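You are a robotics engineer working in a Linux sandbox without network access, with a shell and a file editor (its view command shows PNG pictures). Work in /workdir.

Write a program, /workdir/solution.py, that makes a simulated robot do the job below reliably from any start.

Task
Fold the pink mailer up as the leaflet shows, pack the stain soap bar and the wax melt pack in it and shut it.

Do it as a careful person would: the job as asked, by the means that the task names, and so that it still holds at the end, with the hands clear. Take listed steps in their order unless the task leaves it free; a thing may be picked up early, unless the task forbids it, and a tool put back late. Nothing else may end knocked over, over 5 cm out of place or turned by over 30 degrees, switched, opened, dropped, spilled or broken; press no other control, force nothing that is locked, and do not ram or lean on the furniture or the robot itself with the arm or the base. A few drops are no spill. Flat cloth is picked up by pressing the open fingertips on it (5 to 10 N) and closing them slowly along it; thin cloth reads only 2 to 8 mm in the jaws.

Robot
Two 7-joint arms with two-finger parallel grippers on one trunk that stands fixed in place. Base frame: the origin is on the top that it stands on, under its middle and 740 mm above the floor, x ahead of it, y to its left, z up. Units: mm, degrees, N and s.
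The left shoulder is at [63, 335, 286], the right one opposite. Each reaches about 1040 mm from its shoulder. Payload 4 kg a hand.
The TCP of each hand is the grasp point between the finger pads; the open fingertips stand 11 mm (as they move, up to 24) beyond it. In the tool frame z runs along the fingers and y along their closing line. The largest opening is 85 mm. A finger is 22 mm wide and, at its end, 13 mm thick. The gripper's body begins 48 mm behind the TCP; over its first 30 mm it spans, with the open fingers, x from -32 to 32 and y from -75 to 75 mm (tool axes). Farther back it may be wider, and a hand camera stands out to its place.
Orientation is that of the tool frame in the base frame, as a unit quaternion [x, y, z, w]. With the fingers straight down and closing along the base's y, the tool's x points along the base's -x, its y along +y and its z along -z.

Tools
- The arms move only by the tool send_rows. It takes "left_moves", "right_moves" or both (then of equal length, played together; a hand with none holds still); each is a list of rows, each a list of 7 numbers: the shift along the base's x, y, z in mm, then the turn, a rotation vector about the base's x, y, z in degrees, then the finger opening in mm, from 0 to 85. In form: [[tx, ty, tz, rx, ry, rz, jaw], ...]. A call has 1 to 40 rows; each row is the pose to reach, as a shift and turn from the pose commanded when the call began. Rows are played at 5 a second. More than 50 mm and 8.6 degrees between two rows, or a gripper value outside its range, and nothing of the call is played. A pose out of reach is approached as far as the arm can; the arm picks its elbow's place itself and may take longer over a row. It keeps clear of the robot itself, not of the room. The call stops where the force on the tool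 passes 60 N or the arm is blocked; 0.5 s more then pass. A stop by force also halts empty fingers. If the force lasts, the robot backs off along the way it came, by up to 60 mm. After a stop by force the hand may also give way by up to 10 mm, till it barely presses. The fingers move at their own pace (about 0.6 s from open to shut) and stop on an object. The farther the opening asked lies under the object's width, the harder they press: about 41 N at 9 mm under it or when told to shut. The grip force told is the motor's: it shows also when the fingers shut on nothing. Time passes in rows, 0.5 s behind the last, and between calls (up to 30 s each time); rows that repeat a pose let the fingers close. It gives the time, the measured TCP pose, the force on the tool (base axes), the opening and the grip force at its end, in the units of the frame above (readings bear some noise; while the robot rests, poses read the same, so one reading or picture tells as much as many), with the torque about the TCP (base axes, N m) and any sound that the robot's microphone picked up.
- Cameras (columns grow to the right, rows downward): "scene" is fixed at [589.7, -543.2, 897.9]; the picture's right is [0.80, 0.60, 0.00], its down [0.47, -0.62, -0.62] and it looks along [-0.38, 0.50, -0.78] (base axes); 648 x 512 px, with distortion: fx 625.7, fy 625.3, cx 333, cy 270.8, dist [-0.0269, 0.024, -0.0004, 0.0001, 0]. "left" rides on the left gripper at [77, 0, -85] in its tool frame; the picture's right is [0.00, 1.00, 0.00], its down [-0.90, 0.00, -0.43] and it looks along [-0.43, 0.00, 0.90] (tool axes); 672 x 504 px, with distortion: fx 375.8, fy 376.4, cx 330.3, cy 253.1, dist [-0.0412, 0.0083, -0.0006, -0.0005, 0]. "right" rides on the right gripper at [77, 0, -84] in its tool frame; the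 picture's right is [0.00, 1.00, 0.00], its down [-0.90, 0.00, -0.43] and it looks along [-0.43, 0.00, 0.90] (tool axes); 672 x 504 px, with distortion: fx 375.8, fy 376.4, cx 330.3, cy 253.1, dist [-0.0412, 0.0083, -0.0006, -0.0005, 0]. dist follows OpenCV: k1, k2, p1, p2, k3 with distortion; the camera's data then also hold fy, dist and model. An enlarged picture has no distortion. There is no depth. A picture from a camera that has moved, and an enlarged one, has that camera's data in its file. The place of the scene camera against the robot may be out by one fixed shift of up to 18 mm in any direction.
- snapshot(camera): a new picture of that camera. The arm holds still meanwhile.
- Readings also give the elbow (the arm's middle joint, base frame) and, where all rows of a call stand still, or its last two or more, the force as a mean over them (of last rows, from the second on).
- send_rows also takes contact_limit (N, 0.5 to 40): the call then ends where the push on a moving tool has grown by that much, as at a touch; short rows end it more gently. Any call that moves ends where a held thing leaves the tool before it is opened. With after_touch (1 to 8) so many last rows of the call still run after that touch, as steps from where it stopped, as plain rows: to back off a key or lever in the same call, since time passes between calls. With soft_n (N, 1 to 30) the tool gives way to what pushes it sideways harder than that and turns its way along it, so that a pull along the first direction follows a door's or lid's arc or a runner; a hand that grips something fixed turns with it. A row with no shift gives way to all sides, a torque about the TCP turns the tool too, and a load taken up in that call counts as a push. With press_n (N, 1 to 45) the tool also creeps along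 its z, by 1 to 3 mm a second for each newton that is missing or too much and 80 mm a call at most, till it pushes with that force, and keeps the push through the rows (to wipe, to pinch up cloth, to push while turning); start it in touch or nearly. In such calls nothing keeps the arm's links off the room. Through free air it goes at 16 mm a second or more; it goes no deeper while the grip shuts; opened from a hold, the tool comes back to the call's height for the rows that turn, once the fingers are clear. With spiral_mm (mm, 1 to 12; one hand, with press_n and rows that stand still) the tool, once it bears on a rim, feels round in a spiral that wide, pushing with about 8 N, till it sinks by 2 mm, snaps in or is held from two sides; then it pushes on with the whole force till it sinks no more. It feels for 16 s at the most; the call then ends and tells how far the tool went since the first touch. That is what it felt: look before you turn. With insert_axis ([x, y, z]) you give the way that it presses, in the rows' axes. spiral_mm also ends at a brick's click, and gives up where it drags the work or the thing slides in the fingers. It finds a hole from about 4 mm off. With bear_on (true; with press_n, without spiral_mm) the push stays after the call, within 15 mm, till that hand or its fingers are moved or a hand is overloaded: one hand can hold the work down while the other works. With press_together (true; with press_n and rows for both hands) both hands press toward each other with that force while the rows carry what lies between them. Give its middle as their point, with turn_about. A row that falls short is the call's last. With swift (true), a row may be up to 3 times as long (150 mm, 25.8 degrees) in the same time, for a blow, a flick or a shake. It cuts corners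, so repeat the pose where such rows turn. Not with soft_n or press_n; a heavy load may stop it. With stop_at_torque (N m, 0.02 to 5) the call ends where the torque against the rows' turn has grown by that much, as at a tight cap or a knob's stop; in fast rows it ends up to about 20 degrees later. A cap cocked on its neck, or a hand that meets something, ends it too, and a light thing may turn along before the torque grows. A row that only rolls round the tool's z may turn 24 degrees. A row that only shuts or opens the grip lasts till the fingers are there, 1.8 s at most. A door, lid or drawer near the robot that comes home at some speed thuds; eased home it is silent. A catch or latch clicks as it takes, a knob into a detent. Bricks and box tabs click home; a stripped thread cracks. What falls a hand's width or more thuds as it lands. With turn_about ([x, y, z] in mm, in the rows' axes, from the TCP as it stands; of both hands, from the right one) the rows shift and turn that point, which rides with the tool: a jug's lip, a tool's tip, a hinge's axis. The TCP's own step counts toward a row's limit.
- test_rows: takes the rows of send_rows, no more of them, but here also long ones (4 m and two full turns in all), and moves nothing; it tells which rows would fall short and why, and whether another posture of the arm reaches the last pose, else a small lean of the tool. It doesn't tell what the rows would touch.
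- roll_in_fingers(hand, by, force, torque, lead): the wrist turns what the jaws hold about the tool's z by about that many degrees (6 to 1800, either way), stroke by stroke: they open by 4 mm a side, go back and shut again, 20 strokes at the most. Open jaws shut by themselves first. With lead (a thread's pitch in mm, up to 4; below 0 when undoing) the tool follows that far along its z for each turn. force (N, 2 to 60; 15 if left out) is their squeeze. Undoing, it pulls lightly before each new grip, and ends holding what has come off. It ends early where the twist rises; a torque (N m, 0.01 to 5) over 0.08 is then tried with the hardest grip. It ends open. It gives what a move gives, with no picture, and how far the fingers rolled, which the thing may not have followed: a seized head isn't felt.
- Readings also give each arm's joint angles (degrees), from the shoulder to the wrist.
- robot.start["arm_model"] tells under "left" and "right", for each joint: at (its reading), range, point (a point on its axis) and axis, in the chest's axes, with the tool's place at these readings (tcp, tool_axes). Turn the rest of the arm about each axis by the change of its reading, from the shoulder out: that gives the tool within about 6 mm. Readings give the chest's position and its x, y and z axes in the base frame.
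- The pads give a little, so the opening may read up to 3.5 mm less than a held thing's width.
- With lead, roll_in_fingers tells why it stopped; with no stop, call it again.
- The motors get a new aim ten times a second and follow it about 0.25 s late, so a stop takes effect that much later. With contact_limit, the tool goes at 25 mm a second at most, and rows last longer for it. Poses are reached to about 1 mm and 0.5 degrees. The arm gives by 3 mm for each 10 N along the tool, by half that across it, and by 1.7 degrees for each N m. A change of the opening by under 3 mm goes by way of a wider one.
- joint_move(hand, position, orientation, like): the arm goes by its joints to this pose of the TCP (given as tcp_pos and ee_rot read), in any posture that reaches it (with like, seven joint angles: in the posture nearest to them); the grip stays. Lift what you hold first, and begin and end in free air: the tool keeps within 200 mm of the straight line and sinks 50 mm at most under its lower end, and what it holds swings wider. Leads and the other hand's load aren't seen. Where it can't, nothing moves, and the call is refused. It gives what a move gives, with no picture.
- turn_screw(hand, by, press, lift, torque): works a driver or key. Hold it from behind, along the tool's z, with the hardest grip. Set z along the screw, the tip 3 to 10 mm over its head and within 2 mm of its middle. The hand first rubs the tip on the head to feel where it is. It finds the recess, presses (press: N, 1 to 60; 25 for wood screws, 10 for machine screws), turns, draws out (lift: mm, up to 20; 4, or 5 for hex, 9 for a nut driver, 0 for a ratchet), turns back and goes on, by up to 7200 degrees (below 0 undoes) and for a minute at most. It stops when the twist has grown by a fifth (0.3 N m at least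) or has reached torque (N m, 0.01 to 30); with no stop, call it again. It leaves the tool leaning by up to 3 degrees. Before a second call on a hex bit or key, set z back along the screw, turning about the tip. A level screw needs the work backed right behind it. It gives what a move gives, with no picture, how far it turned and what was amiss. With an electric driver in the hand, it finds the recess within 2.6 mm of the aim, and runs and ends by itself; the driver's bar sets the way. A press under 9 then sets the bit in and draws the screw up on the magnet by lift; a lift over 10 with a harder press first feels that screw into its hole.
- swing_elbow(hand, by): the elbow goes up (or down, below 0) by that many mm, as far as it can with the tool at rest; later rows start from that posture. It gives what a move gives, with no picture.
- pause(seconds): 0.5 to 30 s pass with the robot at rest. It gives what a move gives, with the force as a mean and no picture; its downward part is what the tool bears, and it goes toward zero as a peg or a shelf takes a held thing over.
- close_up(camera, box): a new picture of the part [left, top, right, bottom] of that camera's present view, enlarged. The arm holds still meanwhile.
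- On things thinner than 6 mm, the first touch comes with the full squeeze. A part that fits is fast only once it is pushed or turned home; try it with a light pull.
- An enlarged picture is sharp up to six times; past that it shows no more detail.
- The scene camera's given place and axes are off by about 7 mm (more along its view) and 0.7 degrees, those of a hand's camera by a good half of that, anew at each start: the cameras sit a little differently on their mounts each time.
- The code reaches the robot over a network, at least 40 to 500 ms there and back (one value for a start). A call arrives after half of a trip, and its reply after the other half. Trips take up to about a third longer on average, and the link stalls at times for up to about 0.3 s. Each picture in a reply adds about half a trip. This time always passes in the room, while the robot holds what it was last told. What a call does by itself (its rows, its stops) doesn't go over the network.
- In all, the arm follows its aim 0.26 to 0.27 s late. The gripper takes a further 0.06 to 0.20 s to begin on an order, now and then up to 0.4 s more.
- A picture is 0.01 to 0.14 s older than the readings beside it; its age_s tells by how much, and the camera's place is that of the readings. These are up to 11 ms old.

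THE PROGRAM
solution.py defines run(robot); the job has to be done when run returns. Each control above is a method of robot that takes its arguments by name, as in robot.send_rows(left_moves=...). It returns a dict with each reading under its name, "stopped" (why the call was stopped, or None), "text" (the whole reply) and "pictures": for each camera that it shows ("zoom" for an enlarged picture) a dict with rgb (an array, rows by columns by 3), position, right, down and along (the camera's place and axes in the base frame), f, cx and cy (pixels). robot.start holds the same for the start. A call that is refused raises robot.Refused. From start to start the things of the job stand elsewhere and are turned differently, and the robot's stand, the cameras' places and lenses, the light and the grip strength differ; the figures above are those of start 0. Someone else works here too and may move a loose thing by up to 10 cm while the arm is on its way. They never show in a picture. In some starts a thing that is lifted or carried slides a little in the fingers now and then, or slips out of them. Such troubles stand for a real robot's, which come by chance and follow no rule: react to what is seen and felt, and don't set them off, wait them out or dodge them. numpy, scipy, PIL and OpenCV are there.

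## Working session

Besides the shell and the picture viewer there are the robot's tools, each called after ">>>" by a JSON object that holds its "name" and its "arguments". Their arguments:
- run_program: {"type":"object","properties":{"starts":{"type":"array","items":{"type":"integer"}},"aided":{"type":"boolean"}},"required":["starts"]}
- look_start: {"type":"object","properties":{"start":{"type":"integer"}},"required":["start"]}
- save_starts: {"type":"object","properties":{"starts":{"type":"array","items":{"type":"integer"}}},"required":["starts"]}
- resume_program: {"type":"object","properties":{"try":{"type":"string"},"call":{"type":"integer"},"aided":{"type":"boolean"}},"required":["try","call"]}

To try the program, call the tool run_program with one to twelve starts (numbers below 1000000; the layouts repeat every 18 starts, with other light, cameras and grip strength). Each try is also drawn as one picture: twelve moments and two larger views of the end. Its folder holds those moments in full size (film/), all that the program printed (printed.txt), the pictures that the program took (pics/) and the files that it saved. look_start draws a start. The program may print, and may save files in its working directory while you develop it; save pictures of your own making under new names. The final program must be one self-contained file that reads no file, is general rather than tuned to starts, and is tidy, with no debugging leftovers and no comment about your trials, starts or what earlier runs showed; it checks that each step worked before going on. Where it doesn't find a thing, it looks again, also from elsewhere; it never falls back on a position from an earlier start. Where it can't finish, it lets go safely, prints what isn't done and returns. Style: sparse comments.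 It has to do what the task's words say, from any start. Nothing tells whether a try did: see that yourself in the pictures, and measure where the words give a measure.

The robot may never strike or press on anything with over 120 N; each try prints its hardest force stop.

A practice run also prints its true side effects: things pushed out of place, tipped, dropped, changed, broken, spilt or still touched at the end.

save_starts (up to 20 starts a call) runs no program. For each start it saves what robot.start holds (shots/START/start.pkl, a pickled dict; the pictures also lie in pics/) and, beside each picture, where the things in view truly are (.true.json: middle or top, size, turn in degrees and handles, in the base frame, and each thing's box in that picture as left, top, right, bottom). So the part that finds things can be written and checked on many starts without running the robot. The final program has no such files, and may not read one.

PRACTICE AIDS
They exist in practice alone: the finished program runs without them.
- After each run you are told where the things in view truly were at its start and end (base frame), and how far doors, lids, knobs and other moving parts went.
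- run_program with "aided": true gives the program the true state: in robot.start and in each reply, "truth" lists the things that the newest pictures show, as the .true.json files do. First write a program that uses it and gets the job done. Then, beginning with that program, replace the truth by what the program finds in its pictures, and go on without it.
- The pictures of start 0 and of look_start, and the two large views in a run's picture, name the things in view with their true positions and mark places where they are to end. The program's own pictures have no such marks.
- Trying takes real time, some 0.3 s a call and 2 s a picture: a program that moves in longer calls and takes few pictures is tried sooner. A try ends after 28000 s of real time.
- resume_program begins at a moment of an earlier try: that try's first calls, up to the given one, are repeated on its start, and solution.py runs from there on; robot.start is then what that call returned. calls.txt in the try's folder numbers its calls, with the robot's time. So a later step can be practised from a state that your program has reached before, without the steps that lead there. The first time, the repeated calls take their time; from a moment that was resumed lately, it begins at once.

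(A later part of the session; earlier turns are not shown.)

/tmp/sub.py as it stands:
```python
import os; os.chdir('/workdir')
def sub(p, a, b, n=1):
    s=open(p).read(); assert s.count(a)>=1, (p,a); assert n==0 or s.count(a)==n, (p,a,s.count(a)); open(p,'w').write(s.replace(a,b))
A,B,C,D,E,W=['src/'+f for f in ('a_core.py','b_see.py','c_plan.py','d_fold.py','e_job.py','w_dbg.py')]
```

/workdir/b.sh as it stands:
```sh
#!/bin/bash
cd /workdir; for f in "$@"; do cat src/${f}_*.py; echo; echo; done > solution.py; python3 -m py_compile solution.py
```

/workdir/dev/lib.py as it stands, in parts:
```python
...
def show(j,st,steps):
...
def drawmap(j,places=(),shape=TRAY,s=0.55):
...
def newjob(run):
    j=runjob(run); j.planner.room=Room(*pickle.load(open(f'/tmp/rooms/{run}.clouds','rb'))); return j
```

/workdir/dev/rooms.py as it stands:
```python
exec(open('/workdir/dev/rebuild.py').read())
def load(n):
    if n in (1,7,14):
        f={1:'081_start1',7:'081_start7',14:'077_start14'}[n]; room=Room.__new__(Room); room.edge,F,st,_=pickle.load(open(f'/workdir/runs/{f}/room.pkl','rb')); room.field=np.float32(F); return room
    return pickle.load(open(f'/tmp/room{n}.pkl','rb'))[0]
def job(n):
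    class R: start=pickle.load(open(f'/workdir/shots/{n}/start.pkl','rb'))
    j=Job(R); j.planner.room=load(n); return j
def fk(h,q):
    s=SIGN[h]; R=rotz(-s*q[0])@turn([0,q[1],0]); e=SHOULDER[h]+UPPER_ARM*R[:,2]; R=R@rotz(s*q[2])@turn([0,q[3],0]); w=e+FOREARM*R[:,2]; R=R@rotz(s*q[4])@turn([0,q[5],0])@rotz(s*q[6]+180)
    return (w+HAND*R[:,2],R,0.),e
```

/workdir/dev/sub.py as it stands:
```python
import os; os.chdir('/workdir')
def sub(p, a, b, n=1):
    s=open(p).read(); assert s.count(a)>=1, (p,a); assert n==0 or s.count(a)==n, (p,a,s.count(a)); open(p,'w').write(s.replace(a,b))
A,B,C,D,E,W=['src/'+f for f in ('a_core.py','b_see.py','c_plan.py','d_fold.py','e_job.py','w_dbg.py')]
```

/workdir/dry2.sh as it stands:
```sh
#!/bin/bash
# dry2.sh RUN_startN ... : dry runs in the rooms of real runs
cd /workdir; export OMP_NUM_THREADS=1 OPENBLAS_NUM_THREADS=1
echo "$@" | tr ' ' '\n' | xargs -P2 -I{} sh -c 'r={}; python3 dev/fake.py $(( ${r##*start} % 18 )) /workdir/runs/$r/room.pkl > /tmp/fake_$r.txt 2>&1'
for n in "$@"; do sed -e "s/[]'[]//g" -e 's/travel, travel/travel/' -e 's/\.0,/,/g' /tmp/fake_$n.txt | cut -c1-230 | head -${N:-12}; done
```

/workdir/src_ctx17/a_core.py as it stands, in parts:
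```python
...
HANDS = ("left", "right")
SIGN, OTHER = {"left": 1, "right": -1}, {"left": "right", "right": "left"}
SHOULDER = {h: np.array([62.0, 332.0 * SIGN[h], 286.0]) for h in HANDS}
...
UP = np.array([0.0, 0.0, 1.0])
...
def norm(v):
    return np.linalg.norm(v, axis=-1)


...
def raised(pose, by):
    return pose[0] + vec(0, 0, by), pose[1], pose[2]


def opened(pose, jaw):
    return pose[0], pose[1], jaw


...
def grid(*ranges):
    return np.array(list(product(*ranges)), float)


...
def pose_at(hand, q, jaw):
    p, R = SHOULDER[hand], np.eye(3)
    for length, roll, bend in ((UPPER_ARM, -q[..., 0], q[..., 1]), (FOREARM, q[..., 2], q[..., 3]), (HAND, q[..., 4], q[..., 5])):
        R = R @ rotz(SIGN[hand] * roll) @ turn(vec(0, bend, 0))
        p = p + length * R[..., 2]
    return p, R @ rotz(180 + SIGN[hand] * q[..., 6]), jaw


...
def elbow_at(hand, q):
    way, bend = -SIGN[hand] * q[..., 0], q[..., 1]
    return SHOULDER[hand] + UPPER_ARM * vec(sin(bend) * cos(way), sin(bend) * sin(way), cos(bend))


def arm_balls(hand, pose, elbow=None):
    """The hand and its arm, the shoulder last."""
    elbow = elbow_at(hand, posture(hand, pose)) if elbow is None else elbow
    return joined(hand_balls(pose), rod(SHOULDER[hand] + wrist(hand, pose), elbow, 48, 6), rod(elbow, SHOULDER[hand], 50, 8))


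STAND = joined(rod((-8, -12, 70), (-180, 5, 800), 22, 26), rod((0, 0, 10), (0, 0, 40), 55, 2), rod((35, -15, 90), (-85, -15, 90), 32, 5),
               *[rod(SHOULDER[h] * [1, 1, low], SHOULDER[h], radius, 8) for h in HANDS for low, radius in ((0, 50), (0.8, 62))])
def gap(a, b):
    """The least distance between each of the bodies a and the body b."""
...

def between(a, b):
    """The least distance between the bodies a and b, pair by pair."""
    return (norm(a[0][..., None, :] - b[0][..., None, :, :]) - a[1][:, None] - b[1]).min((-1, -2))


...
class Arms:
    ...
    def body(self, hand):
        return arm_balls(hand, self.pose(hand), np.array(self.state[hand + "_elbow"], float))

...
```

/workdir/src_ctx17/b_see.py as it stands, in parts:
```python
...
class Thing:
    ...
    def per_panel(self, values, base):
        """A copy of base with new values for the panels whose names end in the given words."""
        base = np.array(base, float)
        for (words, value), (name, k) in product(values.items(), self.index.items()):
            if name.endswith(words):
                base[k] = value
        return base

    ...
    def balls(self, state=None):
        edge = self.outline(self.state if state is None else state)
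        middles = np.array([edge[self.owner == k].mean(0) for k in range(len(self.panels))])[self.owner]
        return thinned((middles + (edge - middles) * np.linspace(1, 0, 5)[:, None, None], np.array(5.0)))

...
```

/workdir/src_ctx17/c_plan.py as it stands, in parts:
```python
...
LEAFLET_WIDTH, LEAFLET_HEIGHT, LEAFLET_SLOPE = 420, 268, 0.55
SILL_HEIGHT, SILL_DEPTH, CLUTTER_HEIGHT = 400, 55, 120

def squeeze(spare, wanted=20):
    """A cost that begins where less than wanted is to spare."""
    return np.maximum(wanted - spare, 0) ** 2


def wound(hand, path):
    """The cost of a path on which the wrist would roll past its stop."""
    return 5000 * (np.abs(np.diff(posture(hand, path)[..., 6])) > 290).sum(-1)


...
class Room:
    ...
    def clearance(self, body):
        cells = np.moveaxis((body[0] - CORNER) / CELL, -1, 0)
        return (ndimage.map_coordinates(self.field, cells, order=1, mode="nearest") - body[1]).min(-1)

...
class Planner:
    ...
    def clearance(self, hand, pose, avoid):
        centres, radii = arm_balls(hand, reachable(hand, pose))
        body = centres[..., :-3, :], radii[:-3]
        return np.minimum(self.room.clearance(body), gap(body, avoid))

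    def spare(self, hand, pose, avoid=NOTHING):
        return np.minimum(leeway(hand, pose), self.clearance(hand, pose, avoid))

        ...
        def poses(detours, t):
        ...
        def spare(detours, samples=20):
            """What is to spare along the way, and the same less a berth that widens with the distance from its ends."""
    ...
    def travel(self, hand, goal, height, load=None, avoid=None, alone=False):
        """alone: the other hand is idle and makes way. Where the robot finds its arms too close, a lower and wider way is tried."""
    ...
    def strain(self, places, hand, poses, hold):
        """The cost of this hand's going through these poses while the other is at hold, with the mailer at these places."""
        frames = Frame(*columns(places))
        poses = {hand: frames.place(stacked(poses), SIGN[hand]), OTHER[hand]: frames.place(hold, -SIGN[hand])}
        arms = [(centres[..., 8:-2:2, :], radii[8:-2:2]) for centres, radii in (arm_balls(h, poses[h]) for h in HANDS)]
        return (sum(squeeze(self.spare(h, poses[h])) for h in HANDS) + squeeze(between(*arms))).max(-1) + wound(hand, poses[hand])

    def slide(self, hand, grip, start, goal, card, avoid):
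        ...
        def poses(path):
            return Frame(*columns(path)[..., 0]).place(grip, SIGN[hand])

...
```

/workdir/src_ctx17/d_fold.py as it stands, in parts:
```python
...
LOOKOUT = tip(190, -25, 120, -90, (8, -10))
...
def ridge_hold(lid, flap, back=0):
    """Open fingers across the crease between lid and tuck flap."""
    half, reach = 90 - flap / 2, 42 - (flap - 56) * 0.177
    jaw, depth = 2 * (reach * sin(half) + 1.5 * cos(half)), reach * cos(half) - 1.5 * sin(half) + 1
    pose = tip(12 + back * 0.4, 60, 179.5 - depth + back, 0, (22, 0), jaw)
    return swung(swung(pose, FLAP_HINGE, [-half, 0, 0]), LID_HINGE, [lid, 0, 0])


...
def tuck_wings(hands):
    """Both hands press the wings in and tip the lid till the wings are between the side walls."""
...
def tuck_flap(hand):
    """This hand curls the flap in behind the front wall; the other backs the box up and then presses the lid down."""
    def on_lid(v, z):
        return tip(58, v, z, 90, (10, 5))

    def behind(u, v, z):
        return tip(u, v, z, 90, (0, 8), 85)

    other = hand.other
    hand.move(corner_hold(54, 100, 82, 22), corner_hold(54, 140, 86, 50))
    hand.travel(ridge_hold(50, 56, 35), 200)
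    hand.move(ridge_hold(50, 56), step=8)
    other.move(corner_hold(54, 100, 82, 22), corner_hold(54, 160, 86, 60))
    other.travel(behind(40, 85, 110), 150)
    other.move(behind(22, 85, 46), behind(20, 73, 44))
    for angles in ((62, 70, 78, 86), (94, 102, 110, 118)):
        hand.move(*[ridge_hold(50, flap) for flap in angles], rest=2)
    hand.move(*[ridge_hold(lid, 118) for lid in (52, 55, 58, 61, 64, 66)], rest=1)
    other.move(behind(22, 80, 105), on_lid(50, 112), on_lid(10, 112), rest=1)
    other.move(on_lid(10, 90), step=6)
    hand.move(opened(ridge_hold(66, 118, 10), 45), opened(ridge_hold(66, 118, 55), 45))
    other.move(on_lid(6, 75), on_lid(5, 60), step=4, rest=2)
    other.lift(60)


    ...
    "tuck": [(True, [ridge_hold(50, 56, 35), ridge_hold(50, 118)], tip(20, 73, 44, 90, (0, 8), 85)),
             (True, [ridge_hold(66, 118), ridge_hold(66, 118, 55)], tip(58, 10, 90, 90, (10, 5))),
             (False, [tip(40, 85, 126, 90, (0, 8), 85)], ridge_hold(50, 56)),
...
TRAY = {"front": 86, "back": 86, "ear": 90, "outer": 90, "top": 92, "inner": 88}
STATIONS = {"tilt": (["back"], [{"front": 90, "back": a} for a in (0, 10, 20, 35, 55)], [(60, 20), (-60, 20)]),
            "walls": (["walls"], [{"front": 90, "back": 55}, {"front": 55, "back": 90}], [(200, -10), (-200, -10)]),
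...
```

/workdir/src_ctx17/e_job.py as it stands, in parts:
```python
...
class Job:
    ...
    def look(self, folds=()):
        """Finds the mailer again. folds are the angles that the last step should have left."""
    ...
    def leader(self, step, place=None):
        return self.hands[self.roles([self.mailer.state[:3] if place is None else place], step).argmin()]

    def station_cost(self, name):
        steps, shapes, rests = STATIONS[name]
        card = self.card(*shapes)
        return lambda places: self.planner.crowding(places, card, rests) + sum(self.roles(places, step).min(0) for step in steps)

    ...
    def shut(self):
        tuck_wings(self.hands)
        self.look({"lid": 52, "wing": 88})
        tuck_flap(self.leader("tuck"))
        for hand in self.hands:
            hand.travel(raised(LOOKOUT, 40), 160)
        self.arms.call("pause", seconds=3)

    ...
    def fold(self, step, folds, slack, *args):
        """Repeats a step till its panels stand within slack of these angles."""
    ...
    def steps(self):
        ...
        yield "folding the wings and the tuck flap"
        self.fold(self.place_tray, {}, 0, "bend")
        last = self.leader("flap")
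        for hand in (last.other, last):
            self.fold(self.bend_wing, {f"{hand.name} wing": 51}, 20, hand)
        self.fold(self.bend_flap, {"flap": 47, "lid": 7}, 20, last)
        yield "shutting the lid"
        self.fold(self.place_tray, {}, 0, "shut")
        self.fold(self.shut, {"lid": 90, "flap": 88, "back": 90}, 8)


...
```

```bash
cd /workdir && cat > /tmp/t1.py <<'E'
exec(open('/workdir/dev/lib.py').read())
ql=np.array([90,48,-10,90,11,41,19.]); qr=np.array([63,33,3,137,-31,21,39.])
L=arm_balls('left',pose_at('left',ql,0),elbow_at('left',ql)); Rr=arm_balls('right',pose_at('right',qr,0),elbow_at('right',qr))
d=norm(L[0][:,None]-Rr[0])-L[1][:,None]-Rr[1]
for k in d.ravel().argsort()[:5]:
    i,j=np.unravel_index(k,d.shape); print(i,j,d[i,j].round(),L[0][i].round(),Rr[0][j].round())
for n,B in (('L',L),('R',Rr)):
    d=norm(B[0][:-3,None]-STAND[0])-B[1][:-3,None]-STAND[1]; i,j=np.unravel_index(d.argmin(),d.shape); print(n,i,j,d.min().round(),B[0][i].round(),STAND[0][j].round())
print(pose_at('left',ql,0)[0],pose_at('right',qr,0)[0])
E
python3 /tmp/t1.py; sed -n 166,172p runs/090_start89/calls.txt | cut -c1-300; grep -n "side effects\|hardest" -A2 runs/090_start89/printed.txt | head; sed -n 176,205p runs/090_start89/log.txt | cut -c1-130 | grep -v elbow | head -30
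```

```text
14 26 32.0 [   7. -188.  338.] [  92. -274.  387.]
15 26 32.0 [   7. -188.  337.] [  92. -274.  387.]
15 27 36.0 [   7. -188.  337.] [  77. -303.  336.]
14 27 36.0 [   7. -188.  338.] [  77. -303.  336.]
16 25 44.0 [  18. -146.  383.] [ 107. -244.  437.]
L 10 53 23.0 [  -8. -260.  167.] [  62. -332.  163.]
R 5 28 42.0 [111. -81.  93.] [ 35. -15.  90.]
[   4.99902978 -198.19510685   28.15584726] [137.18154397 -98.21051786  26.8533046 ]
166 390.3 s snapshot
167 392.2 s send_rows
168 394.4 s send_rows
169 396.2 s send_rows
170 397.2 s send_rows
171 399.3 s send_rows
172 400.3 s send_rows
#186 t416 r tip[-3,24,4] e[-0.7,7.5,-0.1] F[-2.5,5.8,34.1] w0.1 q[55,34,-6,136,-23,21,30] 
  == #189 pink [115,-112,325] q0.98 s0.5 err[-1.7,-1.4] 0.1 tilt0 
   route l True spare 6 6 18 rows 5 top 104 cpu 0.5
#190 t420 l tip[-39,-143,13] e[1.1,-0.7,-0.6] F[-0.5,1.0,-0.3] w0.0 q[89,49,-12,85,12,47,20] 
#191 t422 l tip[-39,-133,0] e[0.9,-5.5,2.9] F[0.7,-6.8,2.5] w0.0 q[89,49,-11,88,12,43,20] 
#192 t424 l tip[-40,-129,21] e[-0.1,-11.8,2.7] F[-0.8,-15.1,0.0] w0.0 q[88,46,-12,90,12,43,21] F=19
#193 t425 l tip[-40,-110,48] e[0.1,-7.1,3.3] F[0.4,-8.6,4.8] w0.0 q[86,43,-12,92,11,46,22] F=52
#194 t426 l tip[-38,-139,61] e[1.6,0.1,-0.9] F[0.2,-0.5,-0.2] w0.0 q[89,45,-12,84,11,53,21] F=22
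   route l True spare 7 7 11 rows 5 top 86 cpu 0.5
#195 t429 l tip[-39,-140,1] e[0.5,-0.4,-0.6] F[0.5,-0.2,-0.2] w0.0 q[89,50,-11,86,13,45,19] 
#196 t432 l tip[-39,-61,27] e[0.6,-4.9,1.1] F[-0.8,-6.8,-0.8] w0.0 q[83,41,-12,101,12,38,23] F=112
#197 t434 l tip[-38,-121,89] e[1.8,-2.1,-1.1] F[-0.7,-0.0,0.6] w0.0 q[87,41,-13,86,11,54,21] F=55
#198 t436 r tip[-3,25,96] e[0.2,-6.3,-12.0] F[0.4,1.5,0.6] w0.1 q[59,19,0,129,-16,44,20] 
  == #201 pink [115,-111,325] q0.80 s0.5 err[-1.4,-1.0] -0.2 tilt0 F=56/55
  == #201 pink [115,-111,325] q0.78 s0.5 err[-1.5,-1.1] -0.3 tilt0 F=55/55
  == #201 pink [115,-111,325] q0.79 s0.5 err[-1.4,-1.0] -0.2 tilt0 F=56/55
###### raise_back [] 201
#202 t441 r tip[170,88,150] e[0.5,-0.8,0.0] F[-0.7,0.3,-0.9] w0.1 q[44,12,8,122,-3,47,34] 
#203 t443 l tip[-31,-94,92] e[1.0,0.2,-0.1] F[-0.2,-0.8,0.8] w69.9 q[79,41,-22,90,18,54,55] 
#205 t447 l tip[29,-75,15] e[1.0,-0.7,-1.3] F[-0.1,0.2,-1.4] w69.9 q[77,48,-15,90,16,44,116] 
#206 t450 l tip[29,-59,12] e[1.3,-0.1,2.1] F[0.1,0.7,3.7] w2.8 q[76,47,-15,92,17,43,117] F=90
  == #209 pink [117,-113,325] q0.98 s0.6 err[-0.1,-0.5] -0.1 tilt0 F=87/90
#210 t452 r tip[208,88,159] e[0.6,0.2,0.4] F[0.7,0.5,-0.2] w0.1 q[42,12,13,119,-4,49,41] 
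#212 t463 l tip[29,-59,11] e[-0.2,-0.5,1.6] F[-1.1,1.2,6.5] w3.2 q[-7,29,14,142,-36,12,72] 
  == #215 pink [315,341,523] q0.99 s1.6 err[-0.8,0.8] -0.3 tilt0 
#216 t467 r tip[-125,262,90] e[-0.1,1.6,0.2] F[0.6,0.9,-0.6] w0.1 q[61,33,24,106,-38,42,-50] 
#218 t472 r tip[-54,97,13] e[1.2,0.7,-1.6] F[-0.1,-1.4,0.1] w0.1 q[61,50,11,90,-53,34,-129] 
#219 t473 r tip[-54,97,6] e[0.9,0.0,8.9] F[1.9,5.5,13.8] w0.1 q[60,51,10,90,-54,33,-128] 
```

```bash
cd /workdir && cat > /tmp/e1.py <<'E'
exec(open('/workdir/dev/sub.py').read())
sub(C,"SILL_HEIGHT, SILL_DEPTH, CLUTTER_HEIGHT = 400, 55, 120","SILL_HEIGHT, SILL_DEPTH, CLUTTER_HEIGHT = 385, 68, 120")
sub(C,'''        body = centres[..., :-3, :], radii[:-3]
        return np.minimum(self.room.clearance(body), gap(body, avoid))
''','''        body = centres[..., :-3, :], radii[:-3]
        return np.minimum.reduce([self.room.clearance(body), gap(body, avoid), gap_above(SHOULDER[OTHER[hand]], body)])
''')
sub(A,'''def between(a, b):''','''def gap_above(shoulder, body):
    """The least distance from the space above a shoulder, which its upper arm cannot leave."""
    offsets = body[0] - shoulder
    return (norm(offsets - np.clip(offsets[..., 2:], 0, 220) * UP) - 55 - body[1]).min(-1)


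def between(a, b):''')
sub(C,'''        return (sum(squeeze(self.spare(h, poses[h])) for h in HANDS) + squeeze(between(*arms))).max(-1) + wound(hand, poses[hand])
''','''        crossed = squeeze((poses["left"][0] - poses["right"][0])[..., 1], -70)
        return (sum(squeeze(self.spare(h, poses[h])) for h in HANDS) + squeeze(between(*arms)) + crossed).max(-1) + wound(hand, poses[hand])
''')
sub(D,"opened(ridge_hold(66, 118, 55), 45))","opened(ridge_hold(66, 118, 36), 45))")
sub(D,"[ridge_hold(66, 118), ridge_hold(66, 118, 55)]","[ridge_hold(66, 118), ridge_hold(66, 118, 40)]")
sub(E,'''        tuck_wings(self.hands)
        self.look({"lid": 52, "wing": 88})
        tuck_flap(self.leader("tuck"))
        for hand in self.hands:
            hand.travel(raised(LOOKOUT, 40), 160)
''','''        if self.mailer["lid"] < 80:
            tuck_wings(self.hands)
            self.look({"lid": 52, "wing": 88})
            tuck_flap(self.leader("tuck"))
        for hand in self.hands:
            hand.travel(raised(LOOKOUT, 40), 130, avoid=self.mailer.balls(self.mailer.per_panel(SHUT, self.mailer.state)))
''')
sub(E,'''self.fold(self.shut, {"lid": 90, "flap": 88, "back": 90}, 8)''','''self.fold(self.shut, SHUT, 8)''')
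sub(D,'''STATIONS = {"tilt"''','''SHUT = {"lid": 90, "flap": 88, "back": 90}
STATIONS = {"tilt"''')
E
python3 /tmp/e1.py && ./b.sh a b c d e w && grep -n "def per_panel" -A8 src/b_see.py && grep -n "def balls" -A6 src/b_see.py && time N=6 ./dry2.sh 090_start91 090_start79
```

```text
111:    def per_panel(self, values, base):
112-        """A copy of base with new values for the panels whose names end in the given words."""
113-        base = np.array(base, float)
114-        for (words, value), (name, k) in product(values.items(), self.index.items()):
115-            if name.endswith(words):
116-                base[k] = value
117-        return base
118-
119-    def placed(self, states):
135:    def balls(self, state=None):
136-        edge = self.outline(self.state if state is None else state)
137-        middles = np.array([edge[self.owner == k].mean(0) for k in range(len(self.panels))])[self.owner]
138-        return thinned((middles + (edge - middles) * np.linspace(1, 0, 5)[:, None, None], np.array(5.0)))
139-
140-    def paint(self, pixels, size, which=slice(None)):
141-        mask = np.zeros(size[::-1], np.uint8)
==== layout 1
  carry 308. 353. 163. left 180 1279, 6365, 35099, 35111
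  carry 308. 353. 163. left 180 1279, 6365, 35099, 35111
PLAN cpu 2 100 {walls: (306, 204, 79, 0), ears: (283, 227, 72, 2), sides: (288, 209, 79, 64), bend: (246, -2, 96, 5), shut: (287, 84, 91, 0), tilt: (308, 353, 163, 53)}
  carry 308. 353. 163. left 180 1279, 6365, 35146, 35207
  19 l d 362..479 q7 123 room -4 pinch_wall, travel
==== layout 7
PLAN cpu 2 105 {walls: (306, -210, 100, 0), ears: (288, -256, 101, 9), sides: (295, -219, 100, 2), bend: (214, -270, 93, 59), shut: (291, -235, 93, 456), tilt: (298, -214, 55, 1)}
  park green  144. -220.  202.  542. -293.   -6.
DONE 364 639 cpu 168
  joint moves 24 swings 5
real	2m52.030s
user	4m52.746s
sys	0m8.946s
```

```bash
cd /workdir && cat /tmp/fake_090_start91.txt | cut -c1-200 | tail -5; cat > /tmp/t2.py <<'E'
exec(open('/workdir/dev/lib.py').read())
ims=[]
for run,st in (('090_start79',(291,-235,93)),('090_start97',(291,-235,93))):
    j=newjob(run); print(run); show(j,np.array(st,float),['corners','tuck'])
    c=j.station_cost('shut'); G=grid(range(170,480,20),range(-500,401,25),range(20,170,10)); v=np.concatenate([c(G[k:k+200]) for k in range(0,len(G),200)])
    for k in v.argsort()[:6]: print('   ',G[k],v[k].round())
    ims.append(drawmap(j,[st],s=0.4))
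cv2.imwrite('/tmp/strip.png',np.hstack(ims)[...,::-1])
E
python3 /tmp/t2.py
```

```text
  carry [308. 353. 163.] left 180 [1279, 6365, 35146, 35207]
  19 l d 362..479 q7 123 room -4 ['pinch_wall', 'travel', 'travel']
  20 l d 365..374 q7 123 room -3 ['bring', 'take', 'pinch_wall']
DONE 333 572 cpu 134
  joint moves 24 swings 3
090_start79
   corners [0. 0.]
   tuck [141078.    459.]
      r [28,-53,122]h7l[23,-33] room 0 lee 113 gap 136 d477 q7 -79
    [270. -75.  90.] 952.0
    [ 290. -150.   90.] 990.0
    [ 290. -250.   90.] 1057.0
    [270. -50.  90.] 1110.0
    [ 310. -225.   90.] 1118.0
    [ 290. -200.  100.] 1172.0
090_start97
   corners [7. 7.]
   tuck [1.41056e+05 1.40000e+02]
    [ 290. -200.  100.] 495.0
    [ 290. -225.  100.] 548.0
    [ 310. -225.   90.] 549.0
    [ 310. -200.   90.] 588.0
    [ 310. -250.   90.] 696.0
    [ 310. -175.   90.] 889.0
```

View /tmp/strip.png

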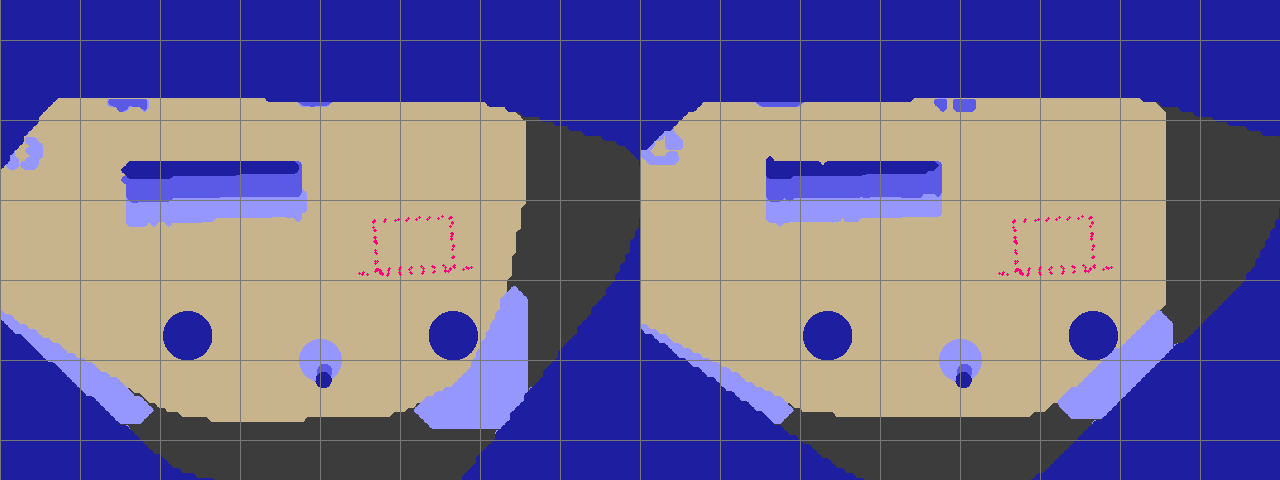

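```bash
cd /workdir && cat > /tmp/e1.py <<'E'
exec(open('/workdir/dev/sub.py').read())
sub(D,"opened(ridge_hold(66, 118, 36), 45))","opened(ridge_hold(60, 118, 34), 45))")
sub(D,"[ridge_hold(66, 118), ridge_hold(66, 118, 40)]","[ridge_hold(66, 118, 10), ridge_hold(60, 118, 45)]")
E
python3 /tmp/e1.py && ./b.sh a b c d e w && time N=7 ./dry2.sh 090_start79 090_start45 090_start97 089_start53
```

```text
==== layout 7
PLAN cpu 2 102 {walls: (306, -210, 100, 0), ears: (288, -256, 101, 9), sides: (295, -219, 100, 2), bend: (214, -270, 93, 59), shut: (289, -209, 98, 24), tilt: (298, -214, 55, 1)}
  park green  144. -220.  202.  542. -293.   -6.
DONE 364 639 cpu 169
  joint moves 24 swings 5
==== layout 9
PLAN cpu 2 54 {walls: (300, 0, 90, 0), ears: (300, 0, 90, 0), sides: (300, 0, 90, 0), bend: (284, 17, 91, 12), shut: (284, 17, 91, 7), tilt: (374, 109, 99, 6)}
  park purple   69. -218.  328.  228. -407.  -56.
  39 r d 310..313 q7 18 room -29 bear, travel
  46 r d 279..319 q7 98 room -58 tilt_floor, make_way, travel
DONE 302 518 cpu 81
  joint moves 18 swings 5
==== layout 7
PLAN cpu 2 120 {walls: (318, -229, 92, 0), ears: (308, -253, 92, 43), sides: (308, -253, 99, 0), bend: (243, -189, 98, 61), shut: (291, -213, 101, 0), tilt: (324, -222, 56, 1)}
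  park green  144. -220.  202.  537. -327.  -11.
  79 l d 628..730 q7 76 room 41 overbend_front, travel
DONE 351 624 cpu 180
  joint moves 19 swings 2
==== layout 17
PLAN cpu 3 100 {walls: (282, 188, 82, 88), ears: (276, -315, 110, 16), sides: (296, 189, 82, 0), bend: (228, -31, 102, 0), shut: (271, -14, 89, 99), tilt: (285, 206, 119, 270)}
  park green  230. -372.  328.  139. -487.  -20.
  park purple 190. 111. 269. 139. 495.   0.
DONE 371 654 cpu 180
  joint moves 23 swings 6
real	5m55.101s
user	9m35.641s
sys	0m34.964s
```

```bash
cd /workdir && grep -n "room" dev/fake.py | cut -c1-220; sed -n 20,62p /tmp/fake/9/log.txt | cut -c1-150
```

```text
1:"""Dry run: a robot that follows its rows exactly, with the looks stubbed. usage: fake.py LAYOUT [room.pkl]"""
26:            Q = stacked(P[h]); d = norm(wrist(h, Q)); q7 = posture(h, Q)[:, 6]; c, r = arm_balls(h, Q, EL[h]); cl = J.planner.room.clearance((c[:, :-3], r[:-3])).min()
27:            if d.min() < 241 or d.max() > 716 or np.abs(q7).max() > 172 or cl < 0: print(f'  {s.n} {h[0]} d {d.min():.0f}..{d.max():.0f} q7 {np.abs(q7).max():.0f} room {cl:.0f}', who())
43:        room = Room.__new__(Room); room.edge, f, states, aim = pickle.load(open(sys.argv[2], 'rb')); room.field = np.minimum(np.float32(f), stand_field())
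44:        new = '/tmp/rooms/' + sys.argv[2].split('/')[-2] + '.clouds'
45:        if os.path.exists(new): room = Room(*pickle.load(open(new, 'rb')))
51:        if k: room = pickle.load(open(f'/tmp/room{k}.pkl', 'rb'))[0]
54:            room = Room([(tb, UP), (fl, np.array([400, 0, 740.]))], joined(*map(s.arms.body, HANDS)), joined(*[t.balls() for t in s.planner.things]))
55:    s.planner.room = room
   elbow l t24 [56, 47, 0, 62, -4, 65, -21]   moved 0.0
#17 t27 l tip[465,-99,147] e[0.0,0.0,0.0] F[-0.1,0.1,-0.3] w3 q[58,45,24,68,-20,69,-98] 
   elbow l t27 [46, 43, 0, 68, -2, 67, -110]   moved 0.0
#19 t29 l tip[488,-41,150] e[0.0,0.0,0.0] F[-0.1,0.1,-0.3] w3 q[48,41,13,72,-9,68,-148] 
#20 t32 r tip[402,-206,223] e[0.0,0.0,0.0] F[-0.1,0.4,-0.6] w3 q[-2,7,-24,112,2,55,50] 
   elbow r t32 [19, 7, 0, 112, -2, 55, 54]   moved 0.0
#22 t34 r tip[204,7,63] e[0.0,0.0,-0.0] F[-0.1,0.4,-0.6] w3 q[70,24,-9,131,46,20,30] 
#23 t38 l tip[392,-4,80] e[0.0,-0.0,0.0] F[-0.1,0.1,-0.3] w3 q[33,37,-20,98,16,48,-44] 
#24 t40 r tip[204,7,15] e[0.0,0.0,0.0] F[-0.1,0.4,-0.6] w3 q[83,32,8,133,60,7,16] 
#25 t41 r tip[204,7,-6] e[0.0,0.0,0.0] F[-0.1,0.4,-0.6] w3 q[91,38,19,134,62,-1,12] 
#26 t42 r tip[204,7,-6] e[0.0,0.0,0.0] F[-0.1,0.4,-0.6] w3 q[91,38,19,134,62,-1,12] 
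#27 t43 r tip[209,6,-6] e[0.0,0.0,0.0] F[-0.1,0.4,-0.6] w3 q[90,38,20,134,63,-2,12] 
#28 t45 l tip[374,1,14] e[0.0,0.0,0.0] F[-0.1,0.1,-0.3] w3 q[36,42,-17,104,19,37,-48] 
#29 t47 l tip[359,5,-3] e[0.0,0.0,0.0] F[-0.1,0.1,-0.3] w3 q[37,43,-15,107,20,33,-50] 
#30 t49 l tip[352,7,19] e[0.0,0.0,0.0] F[-0.1,0.1,-0.3] w3 q[37,40,-17,108,18,35,-50] 
#31 t50 l tip[334,11,44] e[0.0,0.0,0.0] F[-0.1,0.1,-0.3] w3 q[37,35,-18,110,17,37,-51] 
#32 t51 l tip[365,3,56] e[0.0,0.0,0.0] F[-0.1,0.1,-0.3] w3 q[35,37,-19,104,17,42,-47] 
#33 t52 l tip[371,2,2] e[0.0,0.0,0.0] F[-0.1,0.1,-0.3] w3 q[36,43,-16,105,19,35,-49] 
#34 t55 l tip[290,23,26] e[0.0,0.0,0.0] F[-0.1,0.1,-0.3] w3 q[42,35,-16,118,18,30,-56] 
#35 t57 l tip[351,7,90] e[0.0,-0.0,0.0] F[-0.1,0.1,-0.3] w3 q[34,32,-20,105,15,46,-47] 
#36 t59 r tip[204,7,98] e[0.0,0.0,0.0] F[-0.1,0.4,-0.6] w3 q[61,19,-20,129,40,28,37] 
###### raise_back [] 36
   elbow r t59 [77, 18, 0, 129, 27, 24, 51]   moved 0.0
#38 t60 r tip[143,-13,151] e[0.0,0.0,0.0] F[-0.1,0.4,-0.6] w3 q[66,13,-11,119,4,48,70] 
#39 t61 l tip[347,7,97] e[0.0,0.0,0.0] F[-0.1,0.1,-0.3] w70.0 q[33,32,-22,106,16,46,-41] 
   elbow l t61 [49, 30, 0, 106, 0, 44, -26]   moved 0.0
#41 t64 l tip[307,14,16] e[0.0,0.0,0.0] F[-0.1,0.1,-0.3] w70.0 q[40,39,-18,115,22,30,31] 
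#42 t67 l tip[293,18,10] e[0.0,0.0,0.0] F[-0.1,0.1,-0.3] w3 q[41,38,-17,117,22,29,30] 
#43 t68 r tip[132,-3,173] e[0.0,0.0,0.0] F[-0.1,0.4,-0.6] w3 q[68,12,-12,116,3,53,66] 
#44 t71 l tip[428,147,10] e[0.0,0.0,0.0] F[-0.1,0.1,-0.3] w3 q[17,39,-14,113,18,30,38] 
#45 t72 r tip[259,33,65] e[0.0,0.0,0.0] F[-0.1,0.4,-0.6] w3 q[78,26,10,130,41,10,63] 
   elbow r t72 [70, 26, 0, 130, 56, 13, 48]   moved 0.0
#47 t73 r tip[288,40,15] e[0.0,0.0,0.0] F[-0.1,0.4,-0.6] w3 q[102,47,48,133,60,-22,45] 
   elbow r t73 [68, 36, 0, 133, 130, 17, -18]  swing moved 0.0
#49 t74 r tip[288,40,-3] e[0.0,0.0,0.0] F[-0.1,0.4,-0.6] w3 q[66,39,-4,133,133,21,-21] 
#50 t75 r tip[288,40,-3] e[0.0,0.0,0.0] F[-0.1,0.4,-0.6] w3 q[66,39,-4,133,133,21,-21] 
#51 t78 l tip[305,129,123] e[0.0,0.0,0.0] F[-0.1,0.1,-0.3] w3 q[21,16,-23,124,9,42,31] 
#52 t80 r tip[288,40,19] e[0.0,0.0,0.0] F[-0.1,0.4,-0.6] w3 q[69,35,1,133,129,16,-17] 
#53 t81 r tip[272,-18,40] e[0.0,0.0,0.0] F[-0.1,0.4,-0.6] w3 q[64,29,-4,143,134,20,-21] 
   route r True spare 18 18 38 rows 6 top 174 cpu 0.4
   route r True spare 18 18 38 rows 6 top 174 cpu 0.4
#54 t81 r tip[272,-18,75] e[0.0,0.0,0.0] F[-0.1,0.4,-0.6] w3 q[76,22,11,141,121,9,-8] 
#55 t83 r tip[265,-26,145] e[0.0,0.0,0.0] F[-0.1,0.4,-0.6] w3 q[123,22,75,131,143,-29,-23] 
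```

```bash
cd /workdir && grep -nE "^###### raise_back" -A24 runs/090_start45/log.txt | cut -c1-140 | head -26; sed -n 1,41p dev/fake.py | cut -c1-200 | head -42
```

```text
73:###### raise_back [] 98
74-#99 t188 r tip[-24,49,141] e[-0.6,-0.1,0.2] F[0.7,-0.2,-0.1] w0.0 q[54,14,-26,123,18,40,58] 
75-   elbow r t190 [76, 12, 1, 123, 8, 39, 70]   moved 0.6
76-#101 t191 r tip[-45,74,158] e[0.2,-1.3,2.1] F[-0.2,0.6,0.1] w0.0 q[73,12,-2,120,0,49,75] 
77-#102 t195 l tip[32,-72,17] e[0.3,0.0,1.0] F[-0.3,0.3,-1.0] w70.5 q[40,39,-17,115,22,30,31] 
78-#103 t197 l tip[30,-59,12] e[-0.6,0.9,2.5] F[1.7,0.7,7.2] w2.6 q[41,37,-17,117,22,28,30] F=90
79-  == #106 pink [224,5,76] q0.98 s0.4 err[0.0,2.0] -0.2 tilt0 F=89/90
80-#107 t200 r tip[-34,94,168] e[1.5,-0.4,1.4] F[0.0,-0.1,0.7] w0.0 q[76,12,-3,117,1,51,71] 
81-#108 t203 l tip[31,-59,11] e[-0.3,-0.7,0.7] F[0.0,1.4,1.9] w2.6 q[16,39,-15,112,18,31,39] 
82-  == #111 pink [375,110,99] q0.99 s0.6 err[0.9,2.2] -0.2 tilt2 
83-#112 t206 r tip[-58,130,64] e[0.7,0.6,-0.4] F[0.7,-0.2,0.5] w0.0 q[80,26,14,130,32,8,73] F=91
84-   elbow r t208 [69, 26, -1, 130, 58, 13, 47]   moved 1.2
85-#114 t210 r tip[-55,95,15] e[-0.1,-1.8,0.5] F[0.6,-0.4,0.8] w0.0 q[100,44,46,134,59,-20,49] 
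86-   elbow r t213 [83, 37, 21, 133, 0, -10, 110]  swing moved 0.6
87-#116 t214 r tip[-54,96,6] e[0.1,-1.1,8.9] F[-3.0,1.6,18.8] w0.0 q[82,39,20,134,-3,-13,113] 
88-#117 t216 r tip[-54,96,6] e[0.1,-1.1,8.7] F[-4.5,2.0,22.0] w0.0 q[82,39,19,134,-3,-13,113] 
89-#118 t217 r tip[-54,96,6] e[3.2,-1.4,0.0] F[-0.5,-0.9,20.8] w0.0 q[82,39,19,134,-3,-14,113] 
90-#119 t220 l tip[24,-20,130] e[-1.9,-2.4,7.5] F[-0.7,-2.6,17.4] w2.6 q[20,16,-23,122,10,43,32] F=-0 B=91
91-#120 t222 r tip[-15,63,17] e[-1.0,3.8,-10.8] F[0.0,0.3,-0.5] w0.0 q[83,37,21,133,-3,-10,113] 
92-#121 t223 r tip[-37,120,40] e[0.8,0.6,-0.1] F[0.1,-0.7,-0.5] w0.0 q[83,30,23,144,-1,-14,114] 
93-   route r True spare 18 18 33 rows 6 top 174 cpu 0.6
94-   route r True spare 18 18 33 rows 6 top 174 cpu 0.6
95-   elbow r t225 [83, 30, 23, 144, -1, -14, 114]  swing moved 0.4
96-#123 t227 r tip[-38,121,145] e[0.0,1.2,0.2] F[-0.5,-0.3,-0.2] w0.0 q[110,11,52,137,5,13,113] 
97-   elbow r t230 [70, 9, 5, 135, 38, 17, 79]   moved 1.6
"""Dry run: a robot that follows its rows exactly, with the looks stubbed. usage: fake.py LAYOUT [room.pkl]"""
import sys, os, pickle, json, glob, copy
n = int(sys.argv[1]); os.makedirs(f'/tmp/fake/{n}', exist_ok=True); os.chdir(f'/tmp/fake/{n}')
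__name__ = '__main__'
exec(open('/workdir/solution.py').read())
class Fake:
    class Refused(Exception): pass
    def __init__(s, n):
        s.start = pickle.load(open(f'/workdir/shots/{n}/start.pkl', 'rb')); s.T = {}
        for f in glob.glob(f'/workdir/shots/{n}/pics/*.true.json'):
            d = json.load(open(f)); s.T.update({t['name']: t for t in (d if isinstance(d, list) else d.get('things', d))})
        s.s = dict(s.start); s.n = 0
    def reply(s):
        s.s['stopped'] = None; s.s['text'] = 'heard: click'; return copy.copy(s.s)
    def send_rows(s, **kw):
        s.n += 1; P = {}; EL = {h: [s.s[h + '_elbow']] * 40 for h in HANDS}
        for h in HANDS:
            rows = kw.get(h + '_moves'); p, R, j = J.arms.aim[h]
            if not rows: P[h] = [(p, R, j)] * 40; continue
            assert len(rows) <= 40
            a = np.array([[0] * 7] + rows); assert (np.linalg.norm(np.diff(a[:, :3], axis=0), axis=1) <= 50).all(); assert 0 <= a[:, 6].min() and a[:, 6].max() <= 85
            P[h] = [(p + r[:3], turn(r[3:6]) @ R, r[6]) for r in a[1:]]
            p, R, j = P[h][-1]
            s.s[h + '_tcp_pos'], s.s[h + '_ee_rot'], s.s[h + '_grip_width'] = p, Rotation.from_matrix(R).as_quat(), max(j, 3)
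            qs = drifted(h, np.array(s.s[h + '_joint angles'], float), P[h]); EL[h] = elbow_at(h, qs); s.s[h + '_joint angles'] = qs[-1]; s.s[h + '_elbow'] = EL[h][-1]
            Q = stacked(P[h]); d = norm(wrist(h, Q)); q7 = posture(h, Q)[:, 6]; c, r = arm_balls(h, Q, EL[h]); cl = J.planner.room.clearance((c[:, :-3], r[:-3])).min()
            if d.min() < 241 or d.max() > 716 or np.abs(q7).max() > 172 or cl < 0: print(f'  {s.n} {h[0]} d {d.min():.0f}..{d.max():.0f} q7 {np.abs(q7).max():.0f} room {cl:.0f}', who())
        m = min(gap(arm_balls('left', a, c), arm_balls('right', b, d)) for a, b, c, d in zip(P['left'], P['right'], EL['left'], EL['right']))
        if m < -3: print(' ', s.n, 'gap', round(m), who())
        s.s['clock'] += 0.5 + 0.2 * max(len(kw.get(h + '_moves') or []) for h in HANDS)
        return s.reply()
    def joint_move(s, hand, **k): s.s[hand + '_joint angles'] = q = posture(hand, J.arms.aim[hand]); s.s[hand + '_elbow'] = elbow_at(hand, q); s.jm += 1; return s.reply()
    def swing_elbow(s, hand, by): s.sw += 1; s.jm -= 1; return s.joint_move(hand)
    jm = sw = 0
    def pause(s, seconds): return s.reply()
def who(): return [f.name for f in traceback.extract_stack() if f.name not in ('go', 'call', 'send_rows', 'who', 'move', 'logged', 'fold', 'steps', 'run', '<module>', 'handle')][-3:]
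class Ten(np.ndarray):
    def __matmul__(s, o): return 10.0
Hand.force = property(lambda s: np.array([0, 0, 10.]).view(Ten)); Hand.carries = lambda s: True
def survey(s):
    global J; J = s
```

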